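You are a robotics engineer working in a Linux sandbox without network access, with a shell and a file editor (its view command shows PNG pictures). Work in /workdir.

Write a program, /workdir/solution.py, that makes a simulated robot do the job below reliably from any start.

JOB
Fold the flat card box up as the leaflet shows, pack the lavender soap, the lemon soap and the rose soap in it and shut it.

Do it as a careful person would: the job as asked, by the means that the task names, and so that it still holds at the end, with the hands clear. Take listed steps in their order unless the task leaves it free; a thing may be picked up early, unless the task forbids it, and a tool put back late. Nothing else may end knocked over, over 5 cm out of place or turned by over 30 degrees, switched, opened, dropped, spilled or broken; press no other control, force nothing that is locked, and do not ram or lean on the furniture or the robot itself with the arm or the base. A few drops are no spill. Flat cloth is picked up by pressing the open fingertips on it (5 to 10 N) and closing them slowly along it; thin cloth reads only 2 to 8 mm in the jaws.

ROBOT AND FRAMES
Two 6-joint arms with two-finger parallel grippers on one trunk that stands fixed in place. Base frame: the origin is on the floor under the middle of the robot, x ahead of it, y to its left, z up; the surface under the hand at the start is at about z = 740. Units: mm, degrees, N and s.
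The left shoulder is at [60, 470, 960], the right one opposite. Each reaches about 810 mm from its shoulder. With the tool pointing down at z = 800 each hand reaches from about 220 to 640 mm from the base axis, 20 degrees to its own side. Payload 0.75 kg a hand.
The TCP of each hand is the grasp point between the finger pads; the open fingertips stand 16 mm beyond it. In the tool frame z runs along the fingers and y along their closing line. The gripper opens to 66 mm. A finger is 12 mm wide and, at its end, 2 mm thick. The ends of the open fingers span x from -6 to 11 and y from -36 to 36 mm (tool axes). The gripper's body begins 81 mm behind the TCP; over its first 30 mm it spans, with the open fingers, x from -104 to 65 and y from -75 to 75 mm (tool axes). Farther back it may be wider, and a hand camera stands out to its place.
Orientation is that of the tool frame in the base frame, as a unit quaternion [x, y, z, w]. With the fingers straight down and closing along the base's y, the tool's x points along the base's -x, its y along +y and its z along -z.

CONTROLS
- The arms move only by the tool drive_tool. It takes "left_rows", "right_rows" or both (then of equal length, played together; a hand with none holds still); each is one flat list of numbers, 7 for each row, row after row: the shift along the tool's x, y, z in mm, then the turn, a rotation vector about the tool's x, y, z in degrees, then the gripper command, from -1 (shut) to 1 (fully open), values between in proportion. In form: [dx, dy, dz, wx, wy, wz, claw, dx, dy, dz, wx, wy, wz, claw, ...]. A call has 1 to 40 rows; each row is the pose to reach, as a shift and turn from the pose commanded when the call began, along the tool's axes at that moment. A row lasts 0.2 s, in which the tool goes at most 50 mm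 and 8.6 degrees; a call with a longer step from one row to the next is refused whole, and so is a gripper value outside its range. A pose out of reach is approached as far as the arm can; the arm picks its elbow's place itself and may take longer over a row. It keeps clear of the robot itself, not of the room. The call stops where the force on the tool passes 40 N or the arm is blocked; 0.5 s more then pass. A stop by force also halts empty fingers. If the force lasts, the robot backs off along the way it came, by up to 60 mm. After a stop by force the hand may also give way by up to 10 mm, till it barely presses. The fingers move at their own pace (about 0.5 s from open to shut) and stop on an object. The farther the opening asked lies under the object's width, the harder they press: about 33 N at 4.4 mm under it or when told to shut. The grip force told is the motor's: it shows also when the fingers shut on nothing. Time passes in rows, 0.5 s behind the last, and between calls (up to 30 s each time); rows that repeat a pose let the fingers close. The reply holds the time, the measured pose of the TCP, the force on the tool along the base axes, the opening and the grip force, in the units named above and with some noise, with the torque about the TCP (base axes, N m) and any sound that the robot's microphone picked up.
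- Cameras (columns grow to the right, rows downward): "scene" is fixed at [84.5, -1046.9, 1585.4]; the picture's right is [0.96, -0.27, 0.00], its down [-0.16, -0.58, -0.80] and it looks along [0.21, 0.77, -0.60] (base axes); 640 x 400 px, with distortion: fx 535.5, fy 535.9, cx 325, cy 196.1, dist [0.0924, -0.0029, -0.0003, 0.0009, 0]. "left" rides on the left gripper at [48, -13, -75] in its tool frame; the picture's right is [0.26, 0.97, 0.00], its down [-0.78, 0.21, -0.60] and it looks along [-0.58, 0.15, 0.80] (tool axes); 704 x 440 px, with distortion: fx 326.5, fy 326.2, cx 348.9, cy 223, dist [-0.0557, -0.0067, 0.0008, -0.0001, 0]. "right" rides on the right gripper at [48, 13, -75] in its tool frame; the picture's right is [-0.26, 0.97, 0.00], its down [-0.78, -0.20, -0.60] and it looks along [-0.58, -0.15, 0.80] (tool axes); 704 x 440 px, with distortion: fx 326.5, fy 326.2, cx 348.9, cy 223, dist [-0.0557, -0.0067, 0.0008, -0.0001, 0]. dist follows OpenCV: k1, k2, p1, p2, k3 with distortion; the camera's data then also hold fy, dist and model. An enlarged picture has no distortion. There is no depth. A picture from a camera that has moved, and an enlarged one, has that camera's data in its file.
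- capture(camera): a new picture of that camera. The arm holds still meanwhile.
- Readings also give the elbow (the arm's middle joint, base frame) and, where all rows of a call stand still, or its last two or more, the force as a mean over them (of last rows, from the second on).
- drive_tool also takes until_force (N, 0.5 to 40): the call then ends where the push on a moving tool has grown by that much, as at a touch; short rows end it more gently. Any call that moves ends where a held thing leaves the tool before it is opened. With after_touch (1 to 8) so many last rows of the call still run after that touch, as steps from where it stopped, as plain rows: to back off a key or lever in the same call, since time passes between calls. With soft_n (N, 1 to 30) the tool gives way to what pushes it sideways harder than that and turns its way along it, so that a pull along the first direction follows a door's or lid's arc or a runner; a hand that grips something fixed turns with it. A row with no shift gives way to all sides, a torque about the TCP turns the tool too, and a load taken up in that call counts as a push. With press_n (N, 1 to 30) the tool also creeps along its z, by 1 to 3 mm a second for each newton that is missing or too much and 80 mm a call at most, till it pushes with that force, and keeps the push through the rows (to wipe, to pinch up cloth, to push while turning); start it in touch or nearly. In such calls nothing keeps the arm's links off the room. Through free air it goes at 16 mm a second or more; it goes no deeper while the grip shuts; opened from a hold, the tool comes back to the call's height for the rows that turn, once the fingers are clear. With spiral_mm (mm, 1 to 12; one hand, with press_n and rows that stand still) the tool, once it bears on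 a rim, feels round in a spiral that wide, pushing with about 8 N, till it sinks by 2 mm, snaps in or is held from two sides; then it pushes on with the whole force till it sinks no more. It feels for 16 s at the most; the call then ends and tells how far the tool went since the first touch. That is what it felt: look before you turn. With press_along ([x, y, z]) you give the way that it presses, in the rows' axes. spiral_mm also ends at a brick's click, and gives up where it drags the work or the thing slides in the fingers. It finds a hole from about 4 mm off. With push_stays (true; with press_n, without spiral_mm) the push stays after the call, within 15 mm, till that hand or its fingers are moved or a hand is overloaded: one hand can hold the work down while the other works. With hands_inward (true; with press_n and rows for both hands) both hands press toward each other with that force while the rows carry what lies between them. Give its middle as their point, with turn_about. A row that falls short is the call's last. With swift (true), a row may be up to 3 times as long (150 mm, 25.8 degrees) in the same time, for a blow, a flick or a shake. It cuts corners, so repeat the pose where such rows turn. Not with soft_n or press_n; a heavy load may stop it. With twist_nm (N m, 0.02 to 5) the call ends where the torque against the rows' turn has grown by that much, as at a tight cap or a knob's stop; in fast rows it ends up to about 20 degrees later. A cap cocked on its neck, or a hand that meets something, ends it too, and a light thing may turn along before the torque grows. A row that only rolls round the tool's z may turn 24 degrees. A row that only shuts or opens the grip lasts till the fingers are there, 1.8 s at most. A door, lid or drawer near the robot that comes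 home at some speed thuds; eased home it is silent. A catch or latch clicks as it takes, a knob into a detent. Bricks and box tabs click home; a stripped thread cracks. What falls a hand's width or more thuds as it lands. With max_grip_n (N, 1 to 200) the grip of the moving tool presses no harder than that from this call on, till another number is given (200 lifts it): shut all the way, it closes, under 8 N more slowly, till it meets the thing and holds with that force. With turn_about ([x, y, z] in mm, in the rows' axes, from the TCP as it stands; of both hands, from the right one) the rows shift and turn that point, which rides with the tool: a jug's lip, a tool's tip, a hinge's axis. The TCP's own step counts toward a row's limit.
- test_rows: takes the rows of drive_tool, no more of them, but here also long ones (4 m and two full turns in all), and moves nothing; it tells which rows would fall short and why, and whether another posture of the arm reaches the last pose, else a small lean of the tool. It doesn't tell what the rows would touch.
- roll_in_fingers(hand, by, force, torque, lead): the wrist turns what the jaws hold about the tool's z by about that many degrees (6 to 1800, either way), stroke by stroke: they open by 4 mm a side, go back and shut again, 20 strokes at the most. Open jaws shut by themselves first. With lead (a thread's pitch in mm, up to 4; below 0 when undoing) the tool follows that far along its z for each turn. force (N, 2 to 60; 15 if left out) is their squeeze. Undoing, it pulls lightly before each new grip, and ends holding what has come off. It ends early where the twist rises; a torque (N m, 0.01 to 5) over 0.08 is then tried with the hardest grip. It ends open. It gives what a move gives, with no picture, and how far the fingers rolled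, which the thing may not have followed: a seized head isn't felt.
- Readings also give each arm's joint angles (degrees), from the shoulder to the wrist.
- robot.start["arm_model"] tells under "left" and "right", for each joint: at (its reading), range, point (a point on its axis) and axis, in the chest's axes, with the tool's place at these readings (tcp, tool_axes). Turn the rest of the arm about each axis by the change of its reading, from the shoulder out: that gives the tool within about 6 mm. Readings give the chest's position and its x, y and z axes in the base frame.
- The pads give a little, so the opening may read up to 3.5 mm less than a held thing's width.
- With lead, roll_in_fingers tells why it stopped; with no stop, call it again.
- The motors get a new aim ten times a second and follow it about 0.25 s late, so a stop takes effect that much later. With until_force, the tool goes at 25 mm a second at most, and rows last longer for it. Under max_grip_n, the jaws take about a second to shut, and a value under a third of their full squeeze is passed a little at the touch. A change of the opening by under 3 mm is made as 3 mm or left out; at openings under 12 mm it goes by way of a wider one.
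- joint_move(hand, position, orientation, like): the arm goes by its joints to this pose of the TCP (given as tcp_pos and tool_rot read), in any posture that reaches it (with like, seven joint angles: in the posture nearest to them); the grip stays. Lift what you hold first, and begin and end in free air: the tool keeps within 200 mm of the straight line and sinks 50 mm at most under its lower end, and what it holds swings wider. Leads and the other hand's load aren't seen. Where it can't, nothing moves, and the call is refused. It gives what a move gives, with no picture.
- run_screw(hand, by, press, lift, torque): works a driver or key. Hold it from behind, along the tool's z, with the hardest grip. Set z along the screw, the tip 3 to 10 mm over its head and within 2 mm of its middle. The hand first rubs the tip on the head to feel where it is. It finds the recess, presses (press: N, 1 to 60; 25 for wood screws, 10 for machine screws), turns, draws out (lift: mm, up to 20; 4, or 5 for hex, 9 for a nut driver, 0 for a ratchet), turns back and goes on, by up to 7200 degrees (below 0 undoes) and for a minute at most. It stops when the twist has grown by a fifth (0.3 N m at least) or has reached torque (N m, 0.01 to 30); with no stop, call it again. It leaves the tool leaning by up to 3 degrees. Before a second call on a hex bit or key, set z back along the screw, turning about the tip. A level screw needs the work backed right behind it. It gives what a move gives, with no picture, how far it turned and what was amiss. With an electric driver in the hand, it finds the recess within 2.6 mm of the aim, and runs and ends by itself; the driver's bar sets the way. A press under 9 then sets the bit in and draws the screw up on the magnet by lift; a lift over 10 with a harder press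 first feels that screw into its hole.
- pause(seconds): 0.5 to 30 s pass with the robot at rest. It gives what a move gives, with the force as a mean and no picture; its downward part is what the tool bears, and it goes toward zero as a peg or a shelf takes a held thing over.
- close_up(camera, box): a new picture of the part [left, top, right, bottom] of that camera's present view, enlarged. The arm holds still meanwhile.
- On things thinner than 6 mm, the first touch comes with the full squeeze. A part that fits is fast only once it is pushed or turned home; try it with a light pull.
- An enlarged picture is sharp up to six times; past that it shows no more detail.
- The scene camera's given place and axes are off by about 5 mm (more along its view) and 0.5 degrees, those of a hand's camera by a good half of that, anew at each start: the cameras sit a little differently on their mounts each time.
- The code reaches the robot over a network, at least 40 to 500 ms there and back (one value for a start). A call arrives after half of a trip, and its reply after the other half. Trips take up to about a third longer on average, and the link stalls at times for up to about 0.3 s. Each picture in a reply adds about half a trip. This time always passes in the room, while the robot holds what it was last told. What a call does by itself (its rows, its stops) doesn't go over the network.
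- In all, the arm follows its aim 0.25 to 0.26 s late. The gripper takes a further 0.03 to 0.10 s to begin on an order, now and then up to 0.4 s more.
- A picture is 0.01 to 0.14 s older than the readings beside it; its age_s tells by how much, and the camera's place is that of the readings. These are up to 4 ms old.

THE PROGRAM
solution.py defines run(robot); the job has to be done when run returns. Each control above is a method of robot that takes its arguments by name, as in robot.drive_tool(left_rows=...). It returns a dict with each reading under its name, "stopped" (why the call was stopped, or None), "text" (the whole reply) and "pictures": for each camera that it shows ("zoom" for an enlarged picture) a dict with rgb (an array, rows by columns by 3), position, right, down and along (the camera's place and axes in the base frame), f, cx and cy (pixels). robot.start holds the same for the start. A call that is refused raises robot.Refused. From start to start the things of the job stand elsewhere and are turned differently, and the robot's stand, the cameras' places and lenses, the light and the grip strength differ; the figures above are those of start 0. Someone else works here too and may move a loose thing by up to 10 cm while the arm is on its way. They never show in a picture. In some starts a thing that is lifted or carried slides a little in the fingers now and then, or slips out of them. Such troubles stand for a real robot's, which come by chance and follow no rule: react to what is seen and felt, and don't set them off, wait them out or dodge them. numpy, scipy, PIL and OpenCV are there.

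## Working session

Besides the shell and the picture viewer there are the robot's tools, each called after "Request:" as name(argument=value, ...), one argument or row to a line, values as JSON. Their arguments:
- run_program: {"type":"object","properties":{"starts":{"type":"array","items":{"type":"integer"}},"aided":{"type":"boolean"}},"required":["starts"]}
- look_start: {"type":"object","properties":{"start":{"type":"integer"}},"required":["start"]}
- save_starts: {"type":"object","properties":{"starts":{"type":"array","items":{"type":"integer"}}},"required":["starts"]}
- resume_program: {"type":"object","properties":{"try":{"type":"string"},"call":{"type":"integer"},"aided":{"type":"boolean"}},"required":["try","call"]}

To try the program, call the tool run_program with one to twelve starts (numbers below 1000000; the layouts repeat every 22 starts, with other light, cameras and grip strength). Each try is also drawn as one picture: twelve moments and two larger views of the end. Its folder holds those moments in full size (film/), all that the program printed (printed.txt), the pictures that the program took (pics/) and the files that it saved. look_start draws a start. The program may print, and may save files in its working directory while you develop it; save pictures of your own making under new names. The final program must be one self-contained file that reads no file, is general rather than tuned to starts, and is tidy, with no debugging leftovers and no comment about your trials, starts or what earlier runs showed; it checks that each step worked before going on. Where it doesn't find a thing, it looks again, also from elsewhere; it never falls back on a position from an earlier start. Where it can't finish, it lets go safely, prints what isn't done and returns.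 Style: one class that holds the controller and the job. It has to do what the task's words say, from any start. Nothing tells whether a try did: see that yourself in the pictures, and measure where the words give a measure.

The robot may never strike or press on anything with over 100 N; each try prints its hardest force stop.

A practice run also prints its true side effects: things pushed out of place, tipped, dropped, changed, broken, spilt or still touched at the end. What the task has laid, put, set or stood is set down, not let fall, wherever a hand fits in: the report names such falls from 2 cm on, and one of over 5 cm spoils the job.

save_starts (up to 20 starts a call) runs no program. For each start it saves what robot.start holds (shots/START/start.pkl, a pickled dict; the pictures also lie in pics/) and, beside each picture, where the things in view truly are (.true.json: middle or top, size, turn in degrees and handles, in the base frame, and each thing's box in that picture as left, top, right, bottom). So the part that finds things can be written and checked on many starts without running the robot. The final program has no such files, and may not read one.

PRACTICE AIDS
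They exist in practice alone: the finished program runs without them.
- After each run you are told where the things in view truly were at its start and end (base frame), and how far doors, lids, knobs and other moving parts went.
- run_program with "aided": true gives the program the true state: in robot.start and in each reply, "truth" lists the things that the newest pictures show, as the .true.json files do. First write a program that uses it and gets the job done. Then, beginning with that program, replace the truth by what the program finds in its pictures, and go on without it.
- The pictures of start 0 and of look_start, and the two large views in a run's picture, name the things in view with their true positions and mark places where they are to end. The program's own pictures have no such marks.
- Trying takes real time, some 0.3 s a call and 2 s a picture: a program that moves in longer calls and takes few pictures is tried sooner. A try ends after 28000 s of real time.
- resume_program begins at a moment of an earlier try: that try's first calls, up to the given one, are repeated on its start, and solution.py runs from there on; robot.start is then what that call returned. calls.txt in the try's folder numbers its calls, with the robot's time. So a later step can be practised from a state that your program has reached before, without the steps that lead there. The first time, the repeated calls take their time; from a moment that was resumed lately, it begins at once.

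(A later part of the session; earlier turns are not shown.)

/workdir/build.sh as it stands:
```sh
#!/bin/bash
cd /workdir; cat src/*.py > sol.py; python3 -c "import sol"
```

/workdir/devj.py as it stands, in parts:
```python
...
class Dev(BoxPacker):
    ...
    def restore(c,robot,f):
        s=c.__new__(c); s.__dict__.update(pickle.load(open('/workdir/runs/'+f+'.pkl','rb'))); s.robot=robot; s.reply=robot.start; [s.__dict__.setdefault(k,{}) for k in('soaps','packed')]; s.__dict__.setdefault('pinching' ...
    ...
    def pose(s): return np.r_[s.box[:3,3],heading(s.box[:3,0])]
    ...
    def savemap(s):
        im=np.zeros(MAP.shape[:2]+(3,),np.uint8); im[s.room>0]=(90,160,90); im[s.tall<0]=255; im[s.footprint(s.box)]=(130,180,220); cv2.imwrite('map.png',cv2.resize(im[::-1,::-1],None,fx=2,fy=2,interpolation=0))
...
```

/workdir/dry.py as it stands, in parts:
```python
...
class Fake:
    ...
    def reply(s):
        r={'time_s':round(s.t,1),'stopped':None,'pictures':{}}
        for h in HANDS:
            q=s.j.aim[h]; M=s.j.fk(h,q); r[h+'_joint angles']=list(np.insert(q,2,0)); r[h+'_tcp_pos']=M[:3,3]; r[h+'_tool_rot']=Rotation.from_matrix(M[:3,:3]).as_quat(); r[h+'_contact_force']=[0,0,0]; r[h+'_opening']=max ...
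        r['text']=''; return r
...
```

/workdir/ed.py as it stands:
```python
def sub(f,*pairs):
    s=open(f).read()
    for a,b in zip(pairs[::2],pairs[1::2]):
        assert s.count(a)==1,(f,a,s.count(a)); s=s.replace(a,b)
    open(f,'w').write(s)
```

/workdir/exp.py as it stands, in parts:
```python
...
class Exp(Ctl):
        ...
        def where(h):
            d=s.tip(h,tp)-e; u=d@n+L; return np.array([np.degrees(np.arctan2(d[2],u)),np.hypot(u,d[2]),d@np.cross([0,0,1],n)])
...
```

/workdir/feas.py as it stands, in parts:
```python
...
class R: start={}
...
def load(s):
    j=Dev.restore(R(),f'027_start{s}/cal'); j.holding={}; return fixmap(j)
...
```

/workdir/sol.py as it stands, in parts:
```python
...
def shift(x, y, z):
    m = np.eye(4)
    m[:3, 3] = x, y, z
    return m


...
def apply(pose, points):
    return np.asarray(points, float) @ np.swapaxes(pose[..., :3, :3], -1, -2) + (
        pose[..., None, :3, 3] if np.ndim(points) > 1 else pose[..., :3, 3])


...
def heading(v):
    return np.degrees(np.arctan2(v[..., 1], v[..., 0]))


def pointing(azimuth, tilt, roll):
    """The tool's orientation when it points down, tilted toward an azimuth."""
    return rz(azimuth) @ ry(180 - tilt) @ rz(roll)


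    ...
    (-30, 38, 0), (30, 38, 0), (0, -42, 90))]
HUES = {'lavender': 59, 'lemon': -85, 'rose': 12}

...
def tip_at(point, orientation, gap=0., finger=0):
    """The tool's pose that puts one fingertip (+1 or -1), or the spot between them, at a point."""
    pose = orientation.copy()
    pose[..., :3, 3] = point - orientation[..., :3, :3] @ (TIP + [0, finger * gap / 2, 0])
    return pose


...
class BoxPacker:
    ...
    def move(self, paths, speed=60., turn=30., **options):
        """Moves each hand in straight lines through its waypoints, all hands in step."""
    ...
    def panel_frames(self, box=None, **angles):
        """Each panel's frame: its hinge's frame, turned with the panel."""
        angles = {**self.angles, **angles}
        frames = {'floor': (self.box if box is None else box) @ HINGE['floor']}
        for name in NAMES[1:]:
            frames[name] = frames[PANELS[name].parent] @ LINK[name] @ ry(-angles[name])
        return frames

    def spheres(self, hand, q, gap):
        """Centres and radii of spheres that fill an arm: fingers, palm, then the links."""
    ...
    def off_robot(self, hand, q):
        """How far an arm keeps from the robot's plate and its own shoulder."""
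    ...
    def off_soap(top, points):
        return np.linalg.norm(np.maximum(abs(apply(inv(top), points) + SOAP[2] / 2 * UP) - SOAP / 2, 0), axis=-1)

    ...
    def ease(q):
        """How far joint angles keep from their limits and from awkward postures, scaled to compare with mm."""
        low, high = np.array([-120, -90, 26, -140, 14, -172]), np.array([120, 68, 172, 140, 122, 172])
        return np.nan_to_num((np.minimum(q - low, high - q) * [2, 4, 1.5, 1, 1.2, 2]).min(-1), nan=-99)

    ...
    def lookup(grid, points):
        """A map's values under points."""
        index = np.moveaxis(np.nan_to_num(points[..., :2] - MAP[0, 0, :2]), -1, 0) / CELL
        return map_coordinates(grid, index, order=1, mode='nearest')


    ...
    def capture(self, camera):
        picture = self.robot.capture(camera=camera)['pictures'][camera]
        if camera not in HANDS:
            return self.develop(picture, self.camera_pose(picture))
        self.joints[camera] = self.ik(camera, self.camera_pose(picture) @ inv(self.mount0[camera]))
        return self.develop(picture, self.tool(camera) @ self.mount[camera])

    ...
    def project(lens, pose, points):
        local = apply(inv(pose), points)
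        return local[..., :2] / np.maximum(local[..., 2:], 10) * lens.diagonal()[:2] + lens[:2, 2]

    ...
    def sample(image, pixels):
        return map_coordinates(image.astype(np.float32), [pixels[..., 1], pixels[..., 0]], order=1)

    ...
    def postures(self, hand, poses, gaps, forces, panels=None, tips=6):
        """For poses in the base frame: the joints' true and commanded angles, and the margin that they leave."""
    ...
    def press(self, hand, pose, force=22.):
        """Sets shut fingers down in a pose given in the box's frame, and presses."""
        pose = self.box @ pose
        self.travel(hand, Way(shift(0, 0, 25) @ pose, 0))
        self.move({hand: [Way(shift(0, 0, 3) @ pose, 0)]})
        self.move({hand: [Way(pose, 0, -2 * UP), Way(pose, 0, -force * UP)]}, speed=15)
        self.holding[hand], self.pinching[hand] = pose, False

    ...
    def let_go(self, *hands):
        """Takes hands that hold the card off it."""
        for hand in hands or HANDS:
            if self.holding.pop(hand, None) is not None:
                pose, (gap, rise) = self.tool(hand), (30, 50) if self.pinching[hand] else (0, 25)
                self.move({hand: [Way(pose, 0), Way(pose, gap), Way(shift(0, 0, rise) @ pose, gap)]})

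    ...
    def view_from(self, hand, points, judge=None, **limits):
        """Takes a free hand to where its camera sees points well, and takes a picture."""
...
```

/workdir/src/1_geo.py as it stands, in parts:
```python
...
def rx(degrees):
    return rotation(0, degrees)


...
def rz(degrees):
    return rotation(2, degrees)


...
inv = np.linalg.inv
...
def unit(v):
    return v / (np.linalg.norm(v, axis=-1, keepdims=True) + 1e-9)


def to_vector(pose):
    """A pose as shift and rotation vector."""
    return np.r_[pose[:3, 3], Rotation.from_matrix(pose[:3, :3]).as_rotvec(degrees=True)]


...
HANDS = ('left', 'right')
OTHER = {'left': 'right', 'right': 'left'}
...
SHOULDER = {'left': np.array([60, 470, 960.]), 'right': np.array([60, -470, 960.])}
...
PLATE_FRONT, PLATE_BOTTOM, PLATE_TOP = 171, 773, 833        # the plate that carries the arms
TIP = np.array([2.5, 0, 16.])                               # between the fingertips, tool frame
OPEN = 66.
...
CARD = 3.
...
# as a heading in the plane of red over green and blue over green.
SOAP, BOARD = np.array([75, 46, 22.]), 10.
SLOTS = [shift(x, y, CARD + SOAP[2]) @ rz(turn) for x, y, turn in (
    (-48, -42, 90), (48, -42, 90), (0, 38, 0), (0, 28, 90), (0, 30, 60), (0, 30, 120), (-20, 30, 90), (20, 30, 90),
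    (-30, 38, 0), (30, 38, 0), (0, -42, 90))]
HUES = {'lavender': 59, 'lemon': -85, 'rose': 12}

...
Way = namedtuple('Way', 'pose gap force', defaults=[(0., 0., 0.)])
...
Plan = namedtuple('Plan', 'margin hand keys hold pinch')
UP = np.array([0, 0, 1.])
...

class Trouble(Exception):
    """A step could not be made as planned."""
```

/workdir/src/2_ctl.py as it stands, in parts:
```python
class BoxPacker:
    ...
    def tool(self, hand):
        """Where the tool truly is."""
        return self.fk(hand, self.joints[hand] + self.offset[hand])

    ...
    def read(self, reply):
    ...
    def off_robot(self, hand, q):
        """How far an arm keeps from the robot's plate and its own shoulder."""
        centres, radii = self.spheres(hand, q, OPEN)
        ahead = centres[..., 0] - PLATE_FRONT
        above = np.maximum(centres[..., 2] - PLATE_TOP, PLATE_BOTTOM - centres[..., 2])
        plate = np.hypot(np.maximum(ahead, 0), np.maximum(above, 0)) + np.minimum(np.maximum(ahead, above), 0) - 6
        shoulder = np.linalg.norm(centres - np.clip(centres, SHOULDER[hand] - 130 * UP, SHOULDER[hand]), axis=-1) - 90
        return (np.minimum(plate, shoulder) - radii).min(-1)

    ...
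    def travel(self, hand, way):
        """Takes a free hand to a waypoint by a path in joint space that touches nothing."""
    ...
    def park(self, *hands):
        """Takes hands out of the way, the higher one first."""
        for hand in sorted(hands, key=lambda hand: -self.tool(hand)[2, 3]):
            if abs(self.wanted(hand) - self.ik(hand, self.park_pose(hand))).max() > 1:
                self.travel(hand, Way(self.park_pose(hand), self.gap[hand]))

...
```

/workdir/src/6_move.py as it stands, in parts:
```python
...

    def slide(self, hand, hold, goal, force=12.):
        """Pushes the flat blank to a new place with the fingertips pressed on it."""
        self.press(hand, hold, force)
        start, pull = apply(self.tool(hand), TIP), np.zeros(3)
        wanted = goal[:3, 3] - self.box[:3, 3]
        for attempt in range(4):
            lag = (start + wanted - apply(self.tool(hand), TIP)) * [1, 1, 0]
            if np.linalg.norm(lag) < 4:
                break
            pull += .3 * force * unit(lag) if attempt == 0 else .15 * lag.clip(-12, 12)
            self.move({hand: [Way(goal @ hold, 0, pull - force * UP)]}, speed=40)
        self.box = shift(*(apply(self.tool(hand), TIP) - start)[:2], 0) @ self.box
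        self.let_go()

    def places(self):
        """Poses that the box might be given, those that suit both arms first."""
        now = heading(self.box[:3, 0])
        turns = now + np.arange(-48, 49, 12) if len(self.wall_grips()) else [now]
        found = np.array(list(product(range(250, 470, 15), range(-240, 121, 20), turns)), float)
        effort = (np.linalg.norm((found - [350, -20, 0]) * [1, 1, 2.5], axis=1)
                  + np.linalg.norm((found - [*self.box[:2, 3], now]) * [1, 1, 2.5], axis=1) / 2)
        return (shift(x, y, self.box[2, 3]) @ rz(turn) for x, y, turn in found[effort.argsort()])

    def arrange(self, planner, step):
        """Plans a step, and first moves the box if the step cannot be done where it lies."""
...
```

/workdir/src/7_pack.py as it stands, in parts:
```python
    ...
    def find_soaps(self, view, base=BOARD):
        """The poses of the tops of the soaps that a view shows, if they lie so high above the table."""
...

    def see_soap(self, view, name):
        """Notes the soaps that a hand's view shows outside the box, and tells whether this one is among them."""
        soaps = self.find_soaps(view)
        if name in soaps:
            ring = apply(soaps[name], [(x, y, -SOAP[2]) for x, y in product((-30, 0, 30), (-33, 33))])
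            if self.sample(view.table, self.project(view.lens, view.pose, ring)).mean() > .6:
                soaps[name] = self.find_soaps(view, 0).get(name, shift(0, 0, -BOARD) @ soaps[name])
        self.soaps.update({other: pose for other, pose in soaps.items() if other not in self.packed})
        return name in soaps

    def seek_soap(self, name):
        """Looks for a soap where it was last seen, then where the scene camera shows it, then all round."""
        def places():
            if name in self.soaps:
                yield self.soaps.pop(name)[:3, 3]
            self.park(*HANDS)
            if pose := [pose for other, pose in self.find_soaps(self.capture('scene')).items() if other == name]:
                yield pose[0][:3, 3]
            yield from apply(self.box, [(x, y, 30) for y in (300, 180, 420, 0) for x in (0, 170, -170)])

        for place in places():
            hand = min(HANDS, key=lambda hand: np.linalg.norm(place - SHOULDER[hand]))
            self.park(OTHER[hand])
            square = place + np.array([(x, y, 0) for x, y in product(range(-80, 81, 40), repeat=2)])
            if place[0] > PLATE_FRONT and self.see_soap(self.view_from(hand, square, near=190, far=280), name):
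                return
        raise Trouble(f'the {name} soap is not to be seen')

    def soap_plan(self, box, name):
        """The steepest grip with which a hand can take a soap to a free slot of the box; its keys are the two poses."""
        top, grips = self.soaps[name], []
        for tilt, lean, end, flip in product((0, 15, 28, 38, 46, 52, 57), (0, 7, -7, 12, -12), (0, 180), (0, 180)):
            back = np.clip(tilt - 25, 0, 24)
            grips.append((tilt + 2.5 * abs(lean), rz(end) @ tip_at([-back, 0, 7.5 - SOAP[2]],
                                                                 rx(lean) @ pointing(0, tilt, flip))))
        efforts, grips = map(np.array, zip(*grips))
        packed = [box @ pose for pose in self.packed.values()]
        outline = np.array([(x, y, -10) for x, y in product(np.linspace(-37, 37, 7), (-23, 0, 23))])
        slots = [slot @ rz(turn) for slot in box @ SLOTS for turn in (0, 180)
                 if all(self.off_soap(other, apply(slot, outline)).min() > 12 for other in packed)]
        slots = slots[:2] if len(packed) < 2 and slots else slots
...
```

View /workdir/v/s.png

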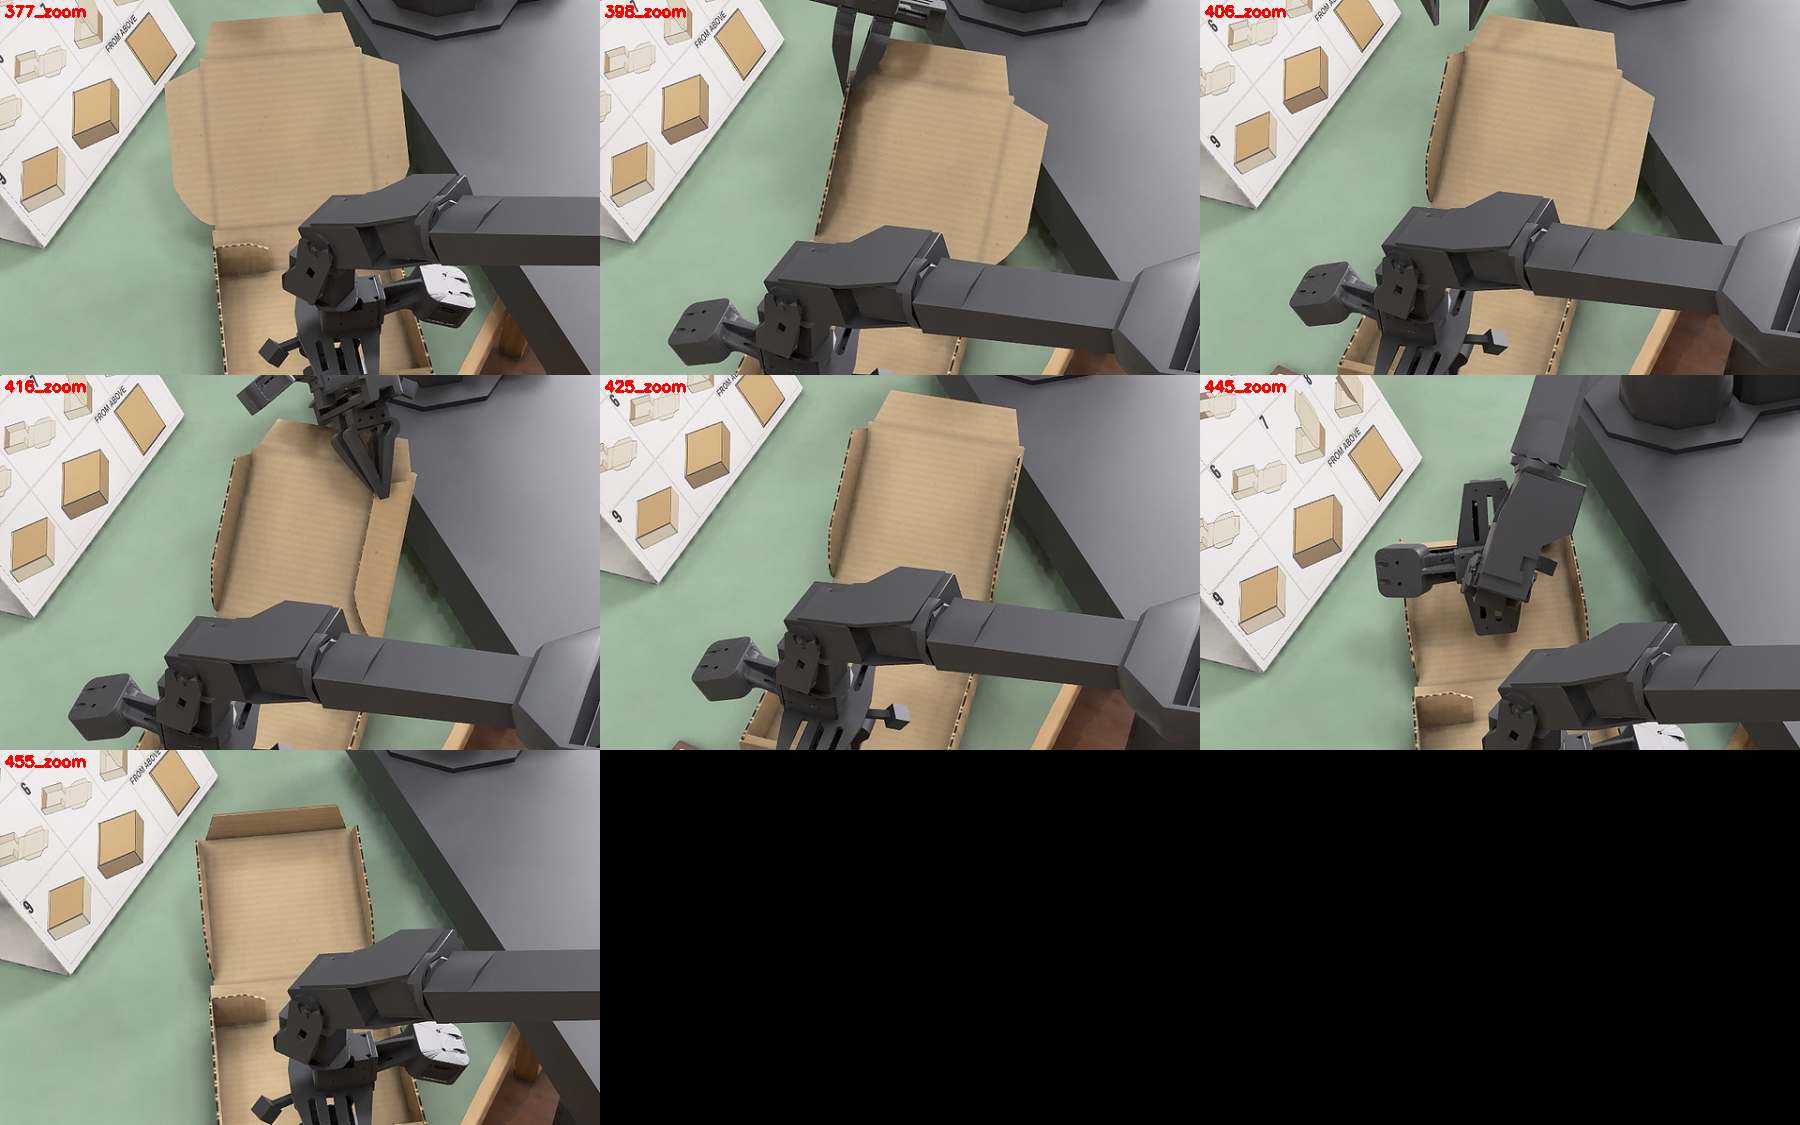

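```bash
cd /workdir && export OMP_NUM_THREADS=1 OPENBLAS_NUM_THREADS=1 && cat > /tmp/g.py <<'E'
import sys; sys.path.insert(0,'/workdir')
from feas import *
import glob,json
j=Dev.restore(R(),'056_start1/flap'); j.holding={}
j.savemap(); import shutil; shutil.move('map.png','v/map.png')
P={'lavender':(496,158,-131),'lemon':(553,102,-136),'rose':(610,46,-130)}
j.soaps={n:shift(x,y,j.box[2,3]+32)@rz(a) for n,(x,y,a) in P.items()}
print(j.box[2,3])
def parts(hand,pose,gap,tips=10):
    q=j.ik(hand,pose); c,r=j.spheres(hand,np.nan_to_num(q),gap); h=c[:,2]-j.box[2,3]
    out={'ease':j.ease(q),'robot':j.off_robot(hand,q),'table':(h-r)[tips:].min(),'tall':(np.maximum(j.lookup(j.tall,c)+np.maximum(h-60,0)/4,h-TALLEST)-r).min()}
    for n,p in j.soaps.items(): out[n]=(j.off_soap(p,c)-r)[tips:].min()
    for n,f in j.panel_frames().items():
        l=apply(inv(f),c[tips:]); lo,hi=EXTENT[NAMES.index(n)]; out[n]=(np.linalg.norm(l-np.clip(l,lo,hi),axis=-1)-1.5-r[tips:]).min()
    return {k:round(float(v)) for k,v in out.items() if not v>12}
for n in HUES:
  for hand in HANDS:
    for tilt,lean in ((0,0),(0,7),(0,-7),(15,0),(28,0),(38,0),(46,0),(52,0),(57,0)):
      for end,flip in product((0,180),(0,180)):
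        back=np.clip(tilt-25,0,24); g=rz(end)@tip_at([-back,0,7.5-22],rx(lean)@pointing(0,tilt,flip))
        if j.ease(j.ik(hand,j.soaps[n]@g))>0: print(n,hand,tilt,lean,end,flip,parts(hand,j.soaps[n]@g,66))
  del j.soaps[n]
E
python3 /tmp/g.py | awk 'NR<=200' | cut -c1-170 | grep -v "lavender left [2-5]"
```

```text
742.4585283386931
lavender left 0 0 0 0 {}
lavender left 0 0 0 180 {}
lavender left 0 0 180 0 {}
lavender left 0 0 180 180 {}
lavender left 0 7 0 0 {}
lavender left 0 7 0 180 {}
lavender left 0 7 180 0 {'lemon': 8}
lavender left 0 7 180 180 {'lemon': 8}
lavender left 0 -7 0 0 {'lemon': 8}
lavender left 0 -7 0 180 {'lemon': 8}
lavender left 0 -7 180 0 {}
lavender left 0 -7 180 180 {}
lavender left 15 0 0 0 {}
lavender left 15 0 0 180 {}
lavender left 15 0 180 0 {}
lavender left 15 0 180 180 {'lemon': 12}
lavender right 52 0 180 0 {'ease': 1, 'lemon': 9, 'side+': -1, 'front ear+': -9, 'front ear-': 11, 'front wall': -13, 'wall top': -10, 'inner wall': -10}
lavender right 52 0 180 180 {'ease': 0, 'table': -9, 'lemon': 8, 'floor': -12, 'side+': 0, 'front ear+': -11, 'front wall': -12, 'wall top': -7, 'inner wall': -8}
lemon left 0 7 0 0 {}
lemon left 0 7 0 180 {}
lemon left 0 -7 180 0 {}
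lemon left 0 -7 180 180 {}
lemon right 46 0 180 180 {'ease': 2, 'table': 8, 'floor': 5, 'front ear+': -3, 'front wall': -7, 'wall top': -7, 'inner wall': -2}
rose right 46 0 180 180 {'ease': 3, 'table': 8, 'floor': 11, 'side+': -12, 'back ear+': 4}
```

```bash
cd /workdir && export OMP_NUM_THREADS=1 OPENBLAS_NUM_THREADS=1 && cat > /tmp/h.py <<'E'
import sys; sys.path.insert(0,'/workdir')
from feas import *
import glob,json
for s in range(22):
    T={}
    for f in glob.glob(f'shots/{s}/pics/*.true.json'):
        t=json.load(open(f)); T.update({x['name']:x for x in (t if isinstance(t,list) else t['things'])})
    o=[]
    for n in HUES:
        c=np.array(T[n+' soap']['centre'],float); y=T[n+' soap']['yaw']
        o.append('%4.0f %4.0f '%tuple(c[:2])+' '.join('%s%3.0f/%2.0f'%(h[0],np.linalg.norm((c-SHOULDER[h])[:2]),abs((heading(c-SHOULDER[h])-y+90)%180-90)) for h in HANDS))
    print('%2d'%s,np.array(T['flat card box']['centre'][:2]),' | '.join(o),T.get('soap board',{}).get('centre'),T.get('card box leaflet',{}).get('centre'))
print(T['soap board'],T['rose soap'])
E
python3 /tmp/h.py
```

```text
 0 [330. -50.]  237  271 l266/32 r762/23 |  316  281 l318/49 r793/24 |  396  290 l381/51 r831/35 [316.0, 281.0, 745.0] None
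 1 [ 339. -127.]  496  158 l536/85 r765/ 6 |  553  102 l615/81 r755/ 5 |  610   46 l694/88 r754/ 7 None [556.0, -477.0, 873.0]
 2 [ 339. -127.]  513  192 l532/78 r802/10 |  568  134 l609/74 r789/ 9 |  623   76 l687/82 r784/ 3 [568.0, 134.0, 745.0] None
 3 [330.   0.]  235  309 l238/38 r798/22 |  315  317 l297/55 r827/22 |  394  325 l364/57 r862/33 [315.0, 317.0, 745.0] None
 4 [330.   0.]  239  316 l236/37 r806/25 |  318  330 l294/55 r841/25 |  397  343 l360/56 r880/36 None None
 5 [330.   0.]  249  334 l233/59 r826/ 8 |  329  324 l306/72 r838/ 9 |  408  313 l382/70 r857/20 [329.0, 324.0, 745.0] None
 6 [ 268. -198.]  416   95 l517/83 r668/ 7 |  475   41 l597/88 r658/ 5 |  534  -13 l677/82 r658/ 8 [475.0, 41.0, 745.0] None
 7 [ 268. -198.]  454  103 l538/86 r695/12 |  505   42 l617/82 r678/11 |  556  -20 l697/89 r670/ 2 [505.0, 42.0, 745.0] [467.0, -540.0, 873.0]
 8 [ 339. -127.]  520  178 l545/83 r795/ 4 |  579  125 l623/80 r790/ 3 |  639   71 l703/87 r792/ 9 None None
 9 [ 339. -127.]  513  165 l546/87 r780/ 1 |  575  114 l626/83 r779/ 1 |  636   63 l705/89 r785/11 [575.0, 114.0, 745.0] None
10 [ 268. -198.]  430  106 l519/81 r685/ 3 |  492   56 l598/87 r681/ 2 |  555    6 l678/82 r687/11 None [541.0, -487.0, 873.0]
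11 [ 268. -198.]  443  120 l519/86 r703/ 5 |  504   68 l599/89 r698/ 3 |  564   15 l679/85 r699/ 9 [504.0, 68.0, 745.0] [589.0, -417.0, 873.0]
12 [ 258. -189.]  437   85 l539/71 r671/ 7 |  507   44 l617/78 r681/ 9 |  576    4 l695/74 r701/21 [507.0, 44.0, 745.0] [516.0, -520.0, 873.0]
13 [ 332. -127.]  552  109 l610/21 r760/73 |  622  149 l647/32 r836/70 |  691  189 l691/32 r912/78 None None
14 [330. -50.]  221  258 l266/32 r746/17 |  301  261 l319/49 r770/18 |  381  264 l381/51 r801/30 [301.0, 261.0, 745.0] None
15 [ 269. -198.]  436  122 l512/85 r701/16 |  486   60 l591/81 r680/14 |  536   -2 l670/88 r668/ 2 [486.0, 60.0, 745.0] [545.0, -518.0, 873.0]
16 [ 339. -127.]  516  179 l541/78 r793/10 |  570  119 l619/75 r779/ 9 |  624   60 l697/82 r774/ 3 None None
17 [ 269. -198.]  432  108 l519/82 r687/ 3 |  494   58 l598/87 r683/ 2 |  556    7 l679/82 r688/11 [494.0, 58.0, 745.0] None
18 [ 339. -127.]  510  181 l535/73 r791/15 |  558  117 l610/70 r770/15 |  605   53 l686/78 r755/ 3 None None
19 [ 339. -127.]  526  192 l543/75 r810/11 |  579  132 l619/72 r795/10 |  632   72 l697/80 r788/ 2 [579.0, 132.0, 745.0] None
20 [ 339. -127.]  489  161 l529/83 r763/ 9 |  545  103 l608/79 r751/ 8 |  600   46 l687/86 r747/ 4 None None
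21 [317.  -5.]  246  315 l242/46 r807/17 |  326  317 l307/61 r831/18 |  406  318 l378/61 r861/29 [326.0, 317.0, 745.0] None
{'name': 'soap board', 'centre': [326.0, 317.0, 745.0], 'size': [110.0, 250.0, 10.0], 'yaw': -89.0, 'tilt': 0, 'foot_top_z': [740.0, 750.0], 'box': [108, -36, 257, 152]} {'name': 'rose soap', 'centre': [406.0, 318.0, 761.0], 'size': [75.0, 46.0, 22.0], 'yaw': -85.0, 'tilt': 0, 'foot_top_z': [750.0, 772.0], 'box': [132, 83, 229, 148]}
```

View /workdir/v/map.png

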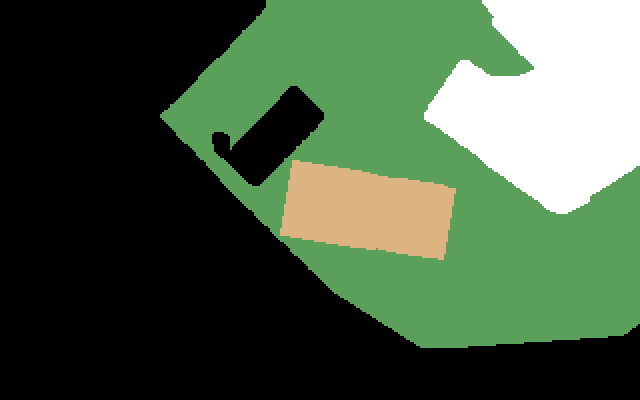

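```bash
cd /workdir && export OMP_NUM_THREADS=1 OPENBLAS_NUM_THREADS=1 && python3 - <<'E'
from ed import sub
s=open('src/7_pack.py').read()
i=s.index('    def see_soap(')
s=s[:i]+'''    def see_soap(self, view, name):
        """Notes where a hand's view shows a soap, on the board or lower, and the others; tells whether it does."""
        soaps = self.find_soaps(view)
        if name in soaps:
            ring = apply(soaps[name], [(x, y, -SOAP[2]) for x, y in product((-30, 0, 30), (-33, 33))])
            if self.sample(view.table | view.card, self.project(view.lens, view.pose, ring)).mean() > .6:
                soaps[name] = self.find_soaps(view, CARD / 2).get(name, shift(0, 0, -BOARD) @ soaps[name])
        self.soaps.update({other: pose for other, pose in soaps.items() if other not in self.packed})
        return name in soaps

    def seek_soap(self, name):
        """Looks for a soap where it was last seen, then where the scene camera shows it, then all round."""
        def places():
            if name in self.soaps:
                yield self.soaps.pop(name)[:3, 3]
            self.park(*HANDS)
            if pose := [pose for other, pose in self.find_soaps(self.capture('scene')).items() if other == name]:
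                yield pose[0][:3, 3]
            yield from apply(self.box, [(x, y, 30) for y in (200, 0, 360) for x in (0, 170, -170)])

        for place in places():
            hand = self.nearest_hand(place)
            self.park(OTHER[hand])
            square = place + np.array([(x, y, 0) for x, y in product(range(-80, 81, 40), repeat=2)])
            if place[0] > PLATE_FRONT and self.see_soap(self.view_from(hand, square, near=190, far=280), name):
                return
        raise Trouble(f'the {name} soap is not to be seen')

    @staticmethod
    def nearest_hand(point):
        return min(HANDS, key=lambda hand: np.linalg.norm(point - SHOULDER[hand]))

    def grip_margins(self, hand, poses, gap, box, name):
        """The margins that poses at a soap leave, and those straight above them."""
        q, _, margin = self.postures(hand, np.array([poses, shift(0, 0, LIFT) @ poses]), gap, np.zeros(3),
                                     self.panel_frames(box), 10)
        centres, radii = self.spheres(hand, np.nan_to_num(q), gap)
        for other in self.other_soaps(box, name):
            margin = np.minimum(margin, (self.off_soap(other, centres) - radii).min(-1))
        return margin.min(0)

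    def other_soaps(self, box, name):
        return [pose for other, pose in self.soaps.items() if other != name] + [box @ p for p in self.packed.values()]

    def soap_room(self, top, box, name):
        """How far a soap in this pose would keep from the others."""
        outline = apply(top, [(x, y, -10) for x, y in product(np.linspace(-37, 37, 7), (-23, 0, 23))])
        return min([self.off_soap(other, outline).min() for other in self.other_soaps(box, name)], default=99)

    def soap_plan(self, box, name):
        """The steepest grip with which a hand can take a soap to a free slot of the box; its keys are the two poses."""
        top, best = self.soaps[name], (-np.inf, Plan(0., None, None, None, False))
        slots = [slot for slot in box @ SLOTS if self.soap_room(slot, box, name) > 15][:2 if len(self.packed) < 2 else 9]
        for hand in HANDS:
            taking = self.grip_margins(hand, top @ GRIPS, OPEN, box, name)
            for slot, turn in product(slots if taking.max() > 0 else (), (0, 180)):
                margin = np.minimum(taking, self.grip_margins(hand, slot @ rz(turn) @ GRIPS, SOAP[1] + 8, box, name))
                merit = np.where(margin > 0, 10 * np.minimum(margin, 6) - GRIP_EFFORTS, -np.inf)
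                i = merit.argmax()
                if merit[i] > best[0]:
                    best = merit[i], Plan(margin[i], hand, (GRIPS[i], rz(turn) @ GRIPS[i]), inv(box) @ slot, False)
        return best[1]

    def draw_soap(self, name):
        """Draws a soap with a fingertip to where it can be gripped from above; tells whether there was such a way."""
        top = self.soaps[name]
        hand, middle = self.nearest_hand(top[:3, 3]), top[:3, 3]
        outward = heading(middle - SHOULDER[hand])
        poses = np.array([tip_at(middle, pointing(outward + sway, tilt, roll)) for tilt, sway, roll in
                          product(range(0, 56, 9), (0, 60, -60, 120, -120), (90, -90))])
        for way, far in product((top[:3, 1], -top[:3, 1], -rz(outward)[:3, 0]), range(30, 260, 15)):
            steps = [shift(*way * far * t) for t in np.linspace(0, 1, 7)]
            if (self.grip_margins(hand, steps[-1] @ top @ GRIPS[:4], OPEN, self.box, name).max() > 12
                    and np.linalg.norm((middle + way * far - SHOULDER[hand])[:2]) < 570
                    and min(self.soap_room(step @ top, self.box, name) for step in steps) > 8):
                margin = np.min([self.grip_margins(hand, step @ poses, 0, self.box, name) for step in steps], axis=0)
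                if margin.max() > 3:
                    self.park(OTHER[hand])
                    moved = self.drag(hand, inv(self.box) @ poses[margin.clip(max=10).argmax()], way * far, 4.)
                    self.soaps[name] = shift(*moved) @ top
                    return True
        return False

    def pack(self, name):
        """Takes a soap and sets it down in the box, or makes ready for that."""
        self.seek_soap(name)
        top, gap = self.soaps[name], SOAP[1] - 10
        if (abs(apply(inv(self.box), top[:3, 3])[:2]) < 70).all():
            self.packed[name] = inv(self.box) @ self.soaps.pop(name)
            return
        if self.soap_plan(self.box, name).margin <= 3 and max(
                self.grip_margins(hand, top @ GRIPS[:4], OPEN, self.box, name).max() for hand in HANDS) < 8:
            if not self.draw_soap(name):
                raise Trouble(f'the {name} soap cannot be reached')
            return
        plan = self.arrange(self.soap_plan, name)
        hand, put = plan.hand, self.box @ plan.hold @ plan.keys[1]
        self.park(OTHER[hand])
        self.travel(hand, Way(shift(0, 0, LIFT) @ top @ plan.keys[0], OPEN))
        if not self.see_soap(self.capture(hand), name):
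            return
        seen = min((self.soaps[name] @ rz(turn) for turn in (0, 180)), key=lambda pose: abs(pose - top).sum())
        if np.linalg.norm(to_vector(inv(top) @ seen)) > 10:
            return
        take = seen @ plan.keys[0]
        self.move({hand: [Way(shift(0, 0, 30) @ take, OPEN), Way(take, OPEN)]})
        self.move({hand: [Way(take, gap)] * 4}, max_grip_n=200)
        if abs(self.reply[hand + '_opening'] - SOAP[1]) > 5:
            self.move({hand: [Way(take, OPEN), Way(shift(0, 0, LIFT) @ take, OPEN)]})
            raise Trouble(f'the {name} soap is not between the fingers')
        del self.soaps[name]
        self.move({hand: [Way(shift(0, 0, LIFT) @ take, gap)]})
        self.travel(hand, Way(shift(0, 0, LIFT) @ put, gap))
        if self.reply[hand + '_opening'] < SOAP[1] - 6:
            raise Trouble(f'the {name} soap has slipped out')
        self.move({hand: [Way(shift(0, 0, 8) @ put, gap)]})
        self.move({hand: [Way(put, gap), Way(put, gap, -4 * UP), Way(put, gap)]}, speed=15)
        self.move({hand: [Way(put, SOAP[1] + 8)] * 2 + [Way(shift(0, 0, LIFT) @ put, SOAP[1] + 8)]})
        self.packed[name] = plan.hold
'''
open('src/7_pack.py','w').write(s)
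sub('src/1_geo.py','''SOAP, BOARD = np.array([75, 46, 22.]), 10.
SLOTS = [shift(x, y, CARD + SOAP[2]) @ rz(turn) for x, y, turn in (
    (-48, -42, 90), (48, -42, 90), (0, 38, 0), (0, 28, 90), (0, 30, 60), (0, 30, 120), (-20, 30, 90), (20, 30, 90),
    (-30, 38, 0), (30, 38, 0), (0, -42, 90))]
''','''SOAP, BOARD, LIFT = np.array([75, 46, 22.]), 10., 65.
SLOTS = [shift(x, y, CARD + SOAP[2]) @ rz(turn) for x, y, turn in (
    (35, -46, 90), (-35, -46, 90), (0, 34, 0), (-35, 40, 90), (35, 40, 90), (0, 40, 90), (0, -46, 90), (0, -40, 0))]
''','''class Trouble(''','''# Ways to grip a soap, tilted along it and leaning across it, and how awkward each is.
GRIPS, GRIP_EFFORTS = map(np.array, zip(*[
    (rz(end) @ tip_at([0, 0, 6.5 + abs(lean) / 4 - SOAP[2]], rx(lean) @ pointing(0, tilt, flip)), tilt + 3 * abs(lean))
    for tilt, lean, end, flip in product((0, 14, 25, 34), (0, 7, -7, 13, -13), (0, 180), (0, 180))]))


class Trouble(''')
sub('src/2_ctl.py','''        """How far an arm keeps from the robot's plate and its own shoulder."""
        centres, radii = self.spheres(hand, q, OPEN)
''','''        """How far an arm keeps from the robot's plate and its own shoulder, truly and as the robot reckons."""
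        centres, radii = self.spheres(hand, np.array([q, q - self.offset[hand]]), OPEN)
''','''np.minimum(np.maximum(ahead, above), 0) - 6
''','''np.minimum(np.maximum(ahead, above), 0)
        plate[1] -= 4
''','''return (np.minimum(plate, shoulder) - radii).min(-1)''','''return (np.minimum(plate, shoulder) - radii).min((0, -1))''')
s=open('src/6_move.py').read()
a=s.index('    def slide('); b=s.index('    def places(')
s=s[:a]+'''    def drag(self, hand, hold, wanted, force):
        """Presses the fingertips on a thing and shifts it; returns how far they got."""
        self.press(hand, hold, force)
        start, pull = apply(self.tool(hand), TIP), np.zeros(3)
        for attempt in range(4):
            lag = (start + wanted - apply(self.tool(hand), TIP)) * [1, 1, 0]
            if np.linalg.norm(lag) < 5:
                break
            pull += .3 * force * unit(lag) if attempt == 0 else .15 * lag.clip(-12, 12)
            self.move({hand: [Way(shift(*wanted) @ self.box @ hold, 0, pull - force * UP)]}, speed=40)
        moved = (apply(self.tool(hand), TIP) - start) * [1, 1, 0]
        self.let_go()
        return moved

    def slide(self, hand, hold, goal):
        """Pushes the flat blank to a new place."""
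        self.box = shift(*self.drag(hand, hold, (goal - self.box)[:3, 3], 12.)) @ self.box

'''+s[b:]
open('src/6_move.py','w').write(s)
E
./build.sh; cat > /tmp/f.py <<'E'
import sys; sys.path.insert(0,'/workdir')
from feas import *
import glob,json
base=Dev.restore(R(),'056_start1/flap'); base.holding={}
Dev.park=lambda *a:None
def drag(s,h,pose,w,f): out.append('draw %s tilt%.0f'%(w[:2].round(),np.degrees(np.arccos(-pose[2,2])))); return w
Dev.drag=drag
for s in range(22):
    T={}
    for f in glob.glob(f'shots/{s}/pics/*.true.json'):
        t=json.load(open(f)); T.update({x['name']:x for x in (t if isinstance(t,list) else t['things'])})
    kind={330:4,317:4,339:1,332:1,268:6,269:6,258:6}[int(T['flat card box']['centre'][0])]
    j=load(kind); j.angles=dict(base.angles); j.packed={}
    j.box={4:shift(330,-20,742.5),1:base.box,6:shift(330,-100,742.5)@rz(-10)}[kind]
    j.soaps={n:shift(*T[n+' soap']['centre'])@shift(0,0,13.5)@rz(T[n+' soap']['yaw']) for n in HUES}; out=[]; t0=time.time()
    for n in HUES:
        p=j.soap_plan(j.box,n)
        if p.margin<=3 and max(j.grip_margins(h,j.soaps[n]@GRIPS[:4],OPEN,j.box,n).max() for h in HANDS)<8:
            if not j.draw_soap(n): out.append('nodraw')
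            p=j.soap_plan(j.box,n)
        if p.hand: j.packed[n]=p.hold; z=p.keys[0][:3,2]; out.append('%s m%.0f t%.0f l%.0f %s'%(p.hand[0],p.margin,np.degrees(np.arcsin(abs(z[0]))),np.degrees(np.arcsin(abs(z[1]))),p.hold[:2,3].round().astype(int)))
        else: out.append('none'); j.packed[n]=SLOTS[len(j.packed)]
        del j.soaps[n]
    print(s,kind,out,round(time.time()-t0,1))
E
python3 /tmp/f.py
```

```text
0 4 ['l m5 t0 l7 [-35 -46]', 'l m6 t0 l0 [ 0 34]', 'l m6 t14 l0 [ 35 -46]'] 0.2
1 1 ['l m6 t14 l0 [-35 -46]', 'l m5 t0 l7 [ 0 34]', 'nodraw', 'none'] 0.9
2 1 ['l m6 t14 l0 [-35 -46]', 'l m5 t0 l7 [ 0 34]', 'draw [-88.  82.] tilt27', 'l m6 t14 l7 [ 35 -46]'] 0.2
3 4 ['l m5 t0 l7 [-35 -46]', 'l m6 t0 l0 [ 0 34]', 'l m6 t14 l0 [ 35 -46]'] 0.1
4 4 ['l m4 t14 l0 [ 35 -46]', 'l m6 t0 l0 [-35 -46]', 'l m6 t0 l0 [ 0 34]'] 0.1
5 4 ['l m6 t0 l0 [-35 -46]', 'l m6 t0 l0 [ 0 34]', 'l m6 t14 l0 [ 35 -46]'] 0.1
6 6 ['r m11 t25 l6 [-35 -46]', 'r m10 t25 l6 [ 0 34]', 'nodraw', 'r m3 t25 l0 [ 35 -46]'] 0.4
7 6 ['l m6 t25 l6 [-35 -46]', 'draw [-55.  71.] tilt9', 'l m5 t14 l0 [ 0 34]', 'nodraw', 'r m3 t25 l0 [ 35 -46]'] 0.6
8 1 ['l m6 t14 l0 [-35 -46]', 'draw [-65.  63.] tilt18', 'l m6 t0 l0 [ 0 34]', 'nodraw', 'none'] 2.1
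9 1 ['l m6 t14 l0 [-35 -46]', 'draw [-67.  60.] tilt18', 'l m6 t0 l0 [ 0 34]', 'nodraw', 'none'] 2.1
10 6 ['l m6 t25 l6 [-35 -46]', 'draw [-68.  59.] tilt9', 'l m5 t14 l0 [ 0 34]', 'draw [-98.  69.] tilt27', 'r m3 t25 l0 [ 35 -46]'] 1.1
11 6 ['l m6 t25 l6 [-35 -46]', 'draw [-66.  61.] tilt9', 'l m5 t14 l0 [ 0 34]', 'draw [-96.  72.] tilt27', 'r m1 t34 l0 [ 35 -46]'] 0.9
12 6 ['r m11 t25 l6 [-35 -46]', 'r m8 t25 l6 [ 0 34]', 'nodraw', 'none'] 3.1
13 1 ['l m6 t14 l0 [-35 -46]', 'l m6 t14 l7 [ 35 -46]', 'draw [-123.   55.] tilt27', 'l m6 t0 l0 [ 0 34]'] 0.7
14 4 ['nodraw', 'l m2 t14 l13 [ 35 -46]', 'l m6 t0 l0 [-35 -46]', 'l m6 t0 l0 [ 0 34]'] 0.8
15 6 ['l m6 t25 l6 [-35 -46]', 'l m5 t14 l0 [ 0 34]', 'nodraw', 'r m3 t25 l0 [ 35 -46]'] 0.9
16 1 ['l m6 t14 l0 [-35 -46]', 'l m5 t0 l7 [ 0 34]', 'nodraw', 'none'] 2.8
17 6 ['l m6 t25 l6 [-35 -46]', 'draw [-68.  59.] tilt9', 'l m5 t14 l0 [ 0 34]', 'draw [-98.  69.] tilt27', 'r m3 t25 l0 [ 35 -46]'] 1.0
18 1 ['l m6 t14 l0 [-35 -46]', 'l m4 t14 l0 [ 0 34]', 'draw [-79.  91.] tilt27', 'l m6 t14 l7 [ 35 -46]'] 0.4
19 1 ['l m6 t14 l0 [-35 -46]', 'l m4 t0 l7 [ 0 34]', 'nodraw', 'none'] 1.8
20 1 ['l m6 t14 l0 [-35 -46]', 'l m5 t0 l7 [ 0 34]', 'draw [-89.  80.] tilt27', 'l m6 t14 l7 [ 35 -46]'] 0.4
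21 4 ['l m6 t0 l0 [-35 -46]', 'l m6 t0 l0 [ 0 34]', 'l m6 t14 l0 [ 35 -46]'] 0.2
```

```bash
cd /workdir && export OMP_NUM_THREADS=1 OPENBLAS_NUM_THREADS=1 && python3 - <<'E'
import re
s=open('/tmp/g.py').read()
s=s[:s.index('for n in HUES:')]+'''
del j.soaps['lemon'],j.soaps['lavender']
top=j.soaps['rose']; middle=top[:3,3]; hand='left'; outward = heading(middle - SHOULDER[hand])
for way in (top[:3,1],-top[:3,1],-rz(outward)[:3,0]):
  for far in (120,135,150,180):
    st=shift(*way*far)
    j.soaps['rose']=st@top
    print(way,far,np.linalg.norm((middle+way*far-SHOULDER[hand])[:2]).round(),[parts(hand,st@top@g,66) for g in GRIPS[:2]], j.grip_margins(hand, st @ top @ GRIPS[:4], OPEN, j.box, 'rose'))
j.soaps['rose']=top
for tilt in range(18,56,9):
  for roll in (90,-90): print(tilt,roll,[parts(hand,shift(0,0,z)@tip_at(middle,pointing(outward,tilt,roll)),0) for z in (0,65)])
'''
open('/tmp/g2.py','w').write(s)
E
python3 /tmp/g2.py | cut -c1-220
```

```text
742.4585283386931Traceback (most recent call last):
  File "/tmp/g2.py", line 23, in <module>
    print(way,far,np.linalg.norm((middle+way*far-SHOULDER[hand])[:2]).round(),[parts(hand,st@top@g,66) for g in GRIPS[:2]], j.grip_margins(hand, st @ top @ GRIPS[:4], OPEN, j.box, 'rose'))
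                                                                               ~~~~~^^^^^^^^^^^^^^^^^^
  File "/tmp/g2.py", line 15, in parts
    return {k:round(float(v)) for k,v in out.items() if not v>12}
              ~~~~~^^^^^^^^^^
ValueError: cannot convert float NaN to integer
```

```bash
cd /workdir && export OMP_NUM_THREADS=1 OPENBLAS_NUM_THREADS=1 && sed -i 's/round(float(v))/round(float(np.nan_to_num(v,nan=-99)))/' /tmp/g2.py && python3 /tmp/g2.py | cut -c1-220
```

```text
742.4585283386931
[ 0.8 -0.6  0. ] 120 814.0 [{'ease': -99, 'robot': -99}, {'ease': -99, 'robot': -99}] [-99. -99. -99. -99.]
[ 0.8 -0.6  0. ] 135 829.0 [{'ease': -99, 'robot': -99}, {'ease': -99, 'robot': -99}] [-99. -99. -99. -99.]
[ 0.8 -0.6  0. ] 150 844.0 [{'ease': -99, 'robot': -99}, {'ease': -99, 'robot': -99}] [-99. -99. -99. -99.]
[ 0.8 -0.6  0. ] 180 874.0 [{'ease': -99, 'robot': -99}, {'ease': -99, 'robot': -99}] [-99. -99. -99. -99.]
[-0.8  0.6 -0. ] 120 575.0 [{}, {}] [17.2 17.2 17.2 17.2]
[-0.8  0.6 -0. ] 135 560.0 [{}, {}] [17.2 17.2 17.2 17.2]
[-0.8  0.6 -0. ] 150 545.0 [{}, {}] [17.2 17.2 17.2 17.2]
[-0.8  0.6 -0. ] 180 515.0 [{}, {}] [17.2 17.2 17.2 17.2]
[-0.8  0.6 -0. ] 120 574.0 [{}, {}] [17.2 17.2 17.2 17.2]
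[-0.8  0.6 -0. ] 135 559.0 [{}, {}] [17.2 17.2 17.2 17.2]
[-0.8  0.6 -0. ] 150 544.0 [{}, {}] [17.2 17.2 17.2 17.2]
[-0.8  0.6 -0. ] 180 514.0 [{}, {}] [17.2 17.2 17.2 17.2]
18 90 [{'ease': -99, 'robot': -99}, {'ease': -99, 'robot': -99}]
18 -90 [{'ease': -99, 'robot': -99}, {'ease': -99, 'robot': -99}]
27 90 [{'ease': -1}, {'ease': 0}]
27 -90 [{'ease': -1}, {'ease': 0}]
36 90 [{}, {}]
36 -90 [{}, {}]
45 90 [{'ease': 1, 'rose': 9}, {'ease': 9}]
45 -90 [{'ease': 1, 'rose': 9}, {'ease': 9}]
54 90 [{'ease': -28, 'rose': 6}, {'ease': -10}]
54 -90 [{'ease': -28, 'rose': 6}, {'ease': -10}]
```

```bash
cd /workdir && export OMP_NUM_THREADS=1 OPENBLAS_NUM_THREADS=1 && python3 - <<'E'
from ed import sub
sub('src/7_pack.py','product(range(0, 56, 9), (0, 60, -60, 120, -120), (90, -90))','product(range(0, 61, 6), (0, 20, -20, 40, -40, 120, -120), (90, -90))',
'''        slots = [slot for slot in box @ SLOTS if self.soap_room(slot, box, name) > 15][:2 if len(self.packed) < 2 else 9]
''','''        slots = [slot for slot in box @ SLOTS if self.soap_room(slot, box, name) > 15][:max(2 - len(self.packed), 1)]
''')
E
./build.sh; python3 /tmp/f.py
```

```text
0 4 ['l m5 t0 l7 [-35 -46]', 'l m6 t14 l0 [ 35 -46]', 'l m6 t0 l0 [ 0 34]'] 0.3
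1 1 ['l m6 t14 l0 [-35 -46]', 'draw [-63.  65.] tilt12', 'l m6 t14 l7 [ 35 -46]', 'draw [-103.   87.] tilt48', 'l m6 t0 l0 [ 0 34]'] 0.9
2 1 ['l m6 t14 l0 [-35 -46]', 'draw [-59.  68.] tilt6', 'l m6 t14 l7 [ 35 -46]', 'draw [-88.  82.] tilt30', 'l m6 t0 l0 [ 0 34]'] 0.8
3 4 ['l m5 t0 l7 [-35 -46]', 'l m6 t14 l0 [ 35 -46]', 'l m6 t0 l0 [ 0 34]'] 0.2
4 4 ['l m4 t14 l0 [ 35 -46]', 'l m6 t0 l0 [-35 -46]', 'l m6 t0 l0 [ 0 34]'] 0.2
5 4 ['l m6 t0 l0 [-35 -46]', 'l m6 t14 l0 [ 35 -46]', 'l m6 t0 l0 [ 0 34]'] 0.2
6 6 ['r m11 t25 l6 [-35 -46]', 'draw [-65.  63.] tilt6', 'r m3 t25 l0 [ 35 -46]', 'nodraw', 'r m2 t25 l0 [ 0 34]'] 0.9
7 6 ['l m6 t25 l6 [-35 -46]', 'draw [-55.  71.] tilt12', 'r m1 t34 l0 [ 35 -46]', 'nodraw', 'r m2 t25 l0 [ 0 34]'] 0.5
8 1 ['l m6 t14 l0 [-35 -46]', 'draw [-65.  63.] tilt12', 'l m6 t14 l7 [ 35 -46]', 'draw [-106.   83.] tilt36', 'l m6 t0 l0 [ 0 34]'] 0.9
9 1 ['l m6 t14 l0 [-35 -46]', 'draw [-67.  60.] tilt12', 'l m6 t14 l7 [ 35 -46]', 'draw [-121.   88.] tilt48', 'l m6 t0 l0 [ 0 34]'] 0.8
10 6 ['l m6 t25 l6 [-35 -46]', 'draw [-68.  59.] tilt6', 'r m1 t34 l0 [ 35 -46]', 'draw [-98.  69.] tilt30', 'l m5 t14 l0 [ 0 34]'] 1.2
11 6 ['l m6 t25 l6 [-35 -46]', 'draw [-66.  61.] tilt6', 'r m2 t34 l6 [ 35 -46]', 'draw [-96.  72.] tilt30', 'l m5 t14 l0 [ 0 34]'] 1.3
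12 6 ['r m11 t25 l6 [-35 -46]', 'draw [-76.  48.] tilt12', 'r m3 t25 l0 [ 35 -46]', 'draw [-121.   59.] tilt36', 'l m5 t14 l0 [ 0 34]'] 1.0
13 1 ['l m6 t14 l0 [-35 -46]', 'l m6 t14 l7 [ 35 -46]', 'draw [-123.   55.] tilt30', 'l m6 t0 l0 [ 0 34]'] 0.3
14 4 ['nodraw', 'l m2 t14 l13 [ 35 -46]', 'l m6 t0 l0 [-35 -46]', 'l m6 t0 l0 [ 0 34]'] 0.5
15 6 ['l m6 t25 l6 [-35 -46]', 'r m2 t25 l0 [ 35 -46]', 'nodraw', 'r m2 t25 l0 [ 0 34]'] 0.5
16 1 ['l m6 t14 l0 [-35 -46]', 'draw [-58.  69.] tilt12', 'l m6 t14 l7 [ 35 -46]', 'draw [-97.  94.] tilt36', 'l m6 t0 l0 [ 0 34]'] 1.0
17 6 ['l m6 t25 l6 [-35 -46]', 'draw [-68.  59.] tilt6', 'r m1 t34 l0 [ 35 -46]', 'draw [-98.  69.] tilt30', 'l m5 t14 l0 [ 0 34]'] 1.3
18 1 ['l m6 t14 l0 [-35 -46]', 'draw [-52.  74.] tilt12', 'l m6 t14 l7 [ 35 -46]', 'draw [-79.  91.] tilt30', 'l m6 t0 l0 [ 0 34]'] 0.5
19 1 ['l m6 t14 l0 [-35 -46]', 'draw [-57.  70.] tilt12', 'l m6 t14 l7 [ 35 -46]', 'draw [-95.  95.] tilt36', 'l m6 t0 l0 [ 0 34]'] 0.4
20 1 ['l m6 t14 l0 [-35 -46]', 'draw [-60.  67.] tilt6', 'l m6 t14 l7 [ 35 -46]', 'draw [-89.  80.] tilt30', 'l m6 t0 l0 [ 0 34]'] 0.4
21 4 ['l m6 t0 l0 [-35 -46]', 'l m6 t14 l0 [ 35 -46]', 'l m6 t0 l0 [ 0 34]'] 0.1
```

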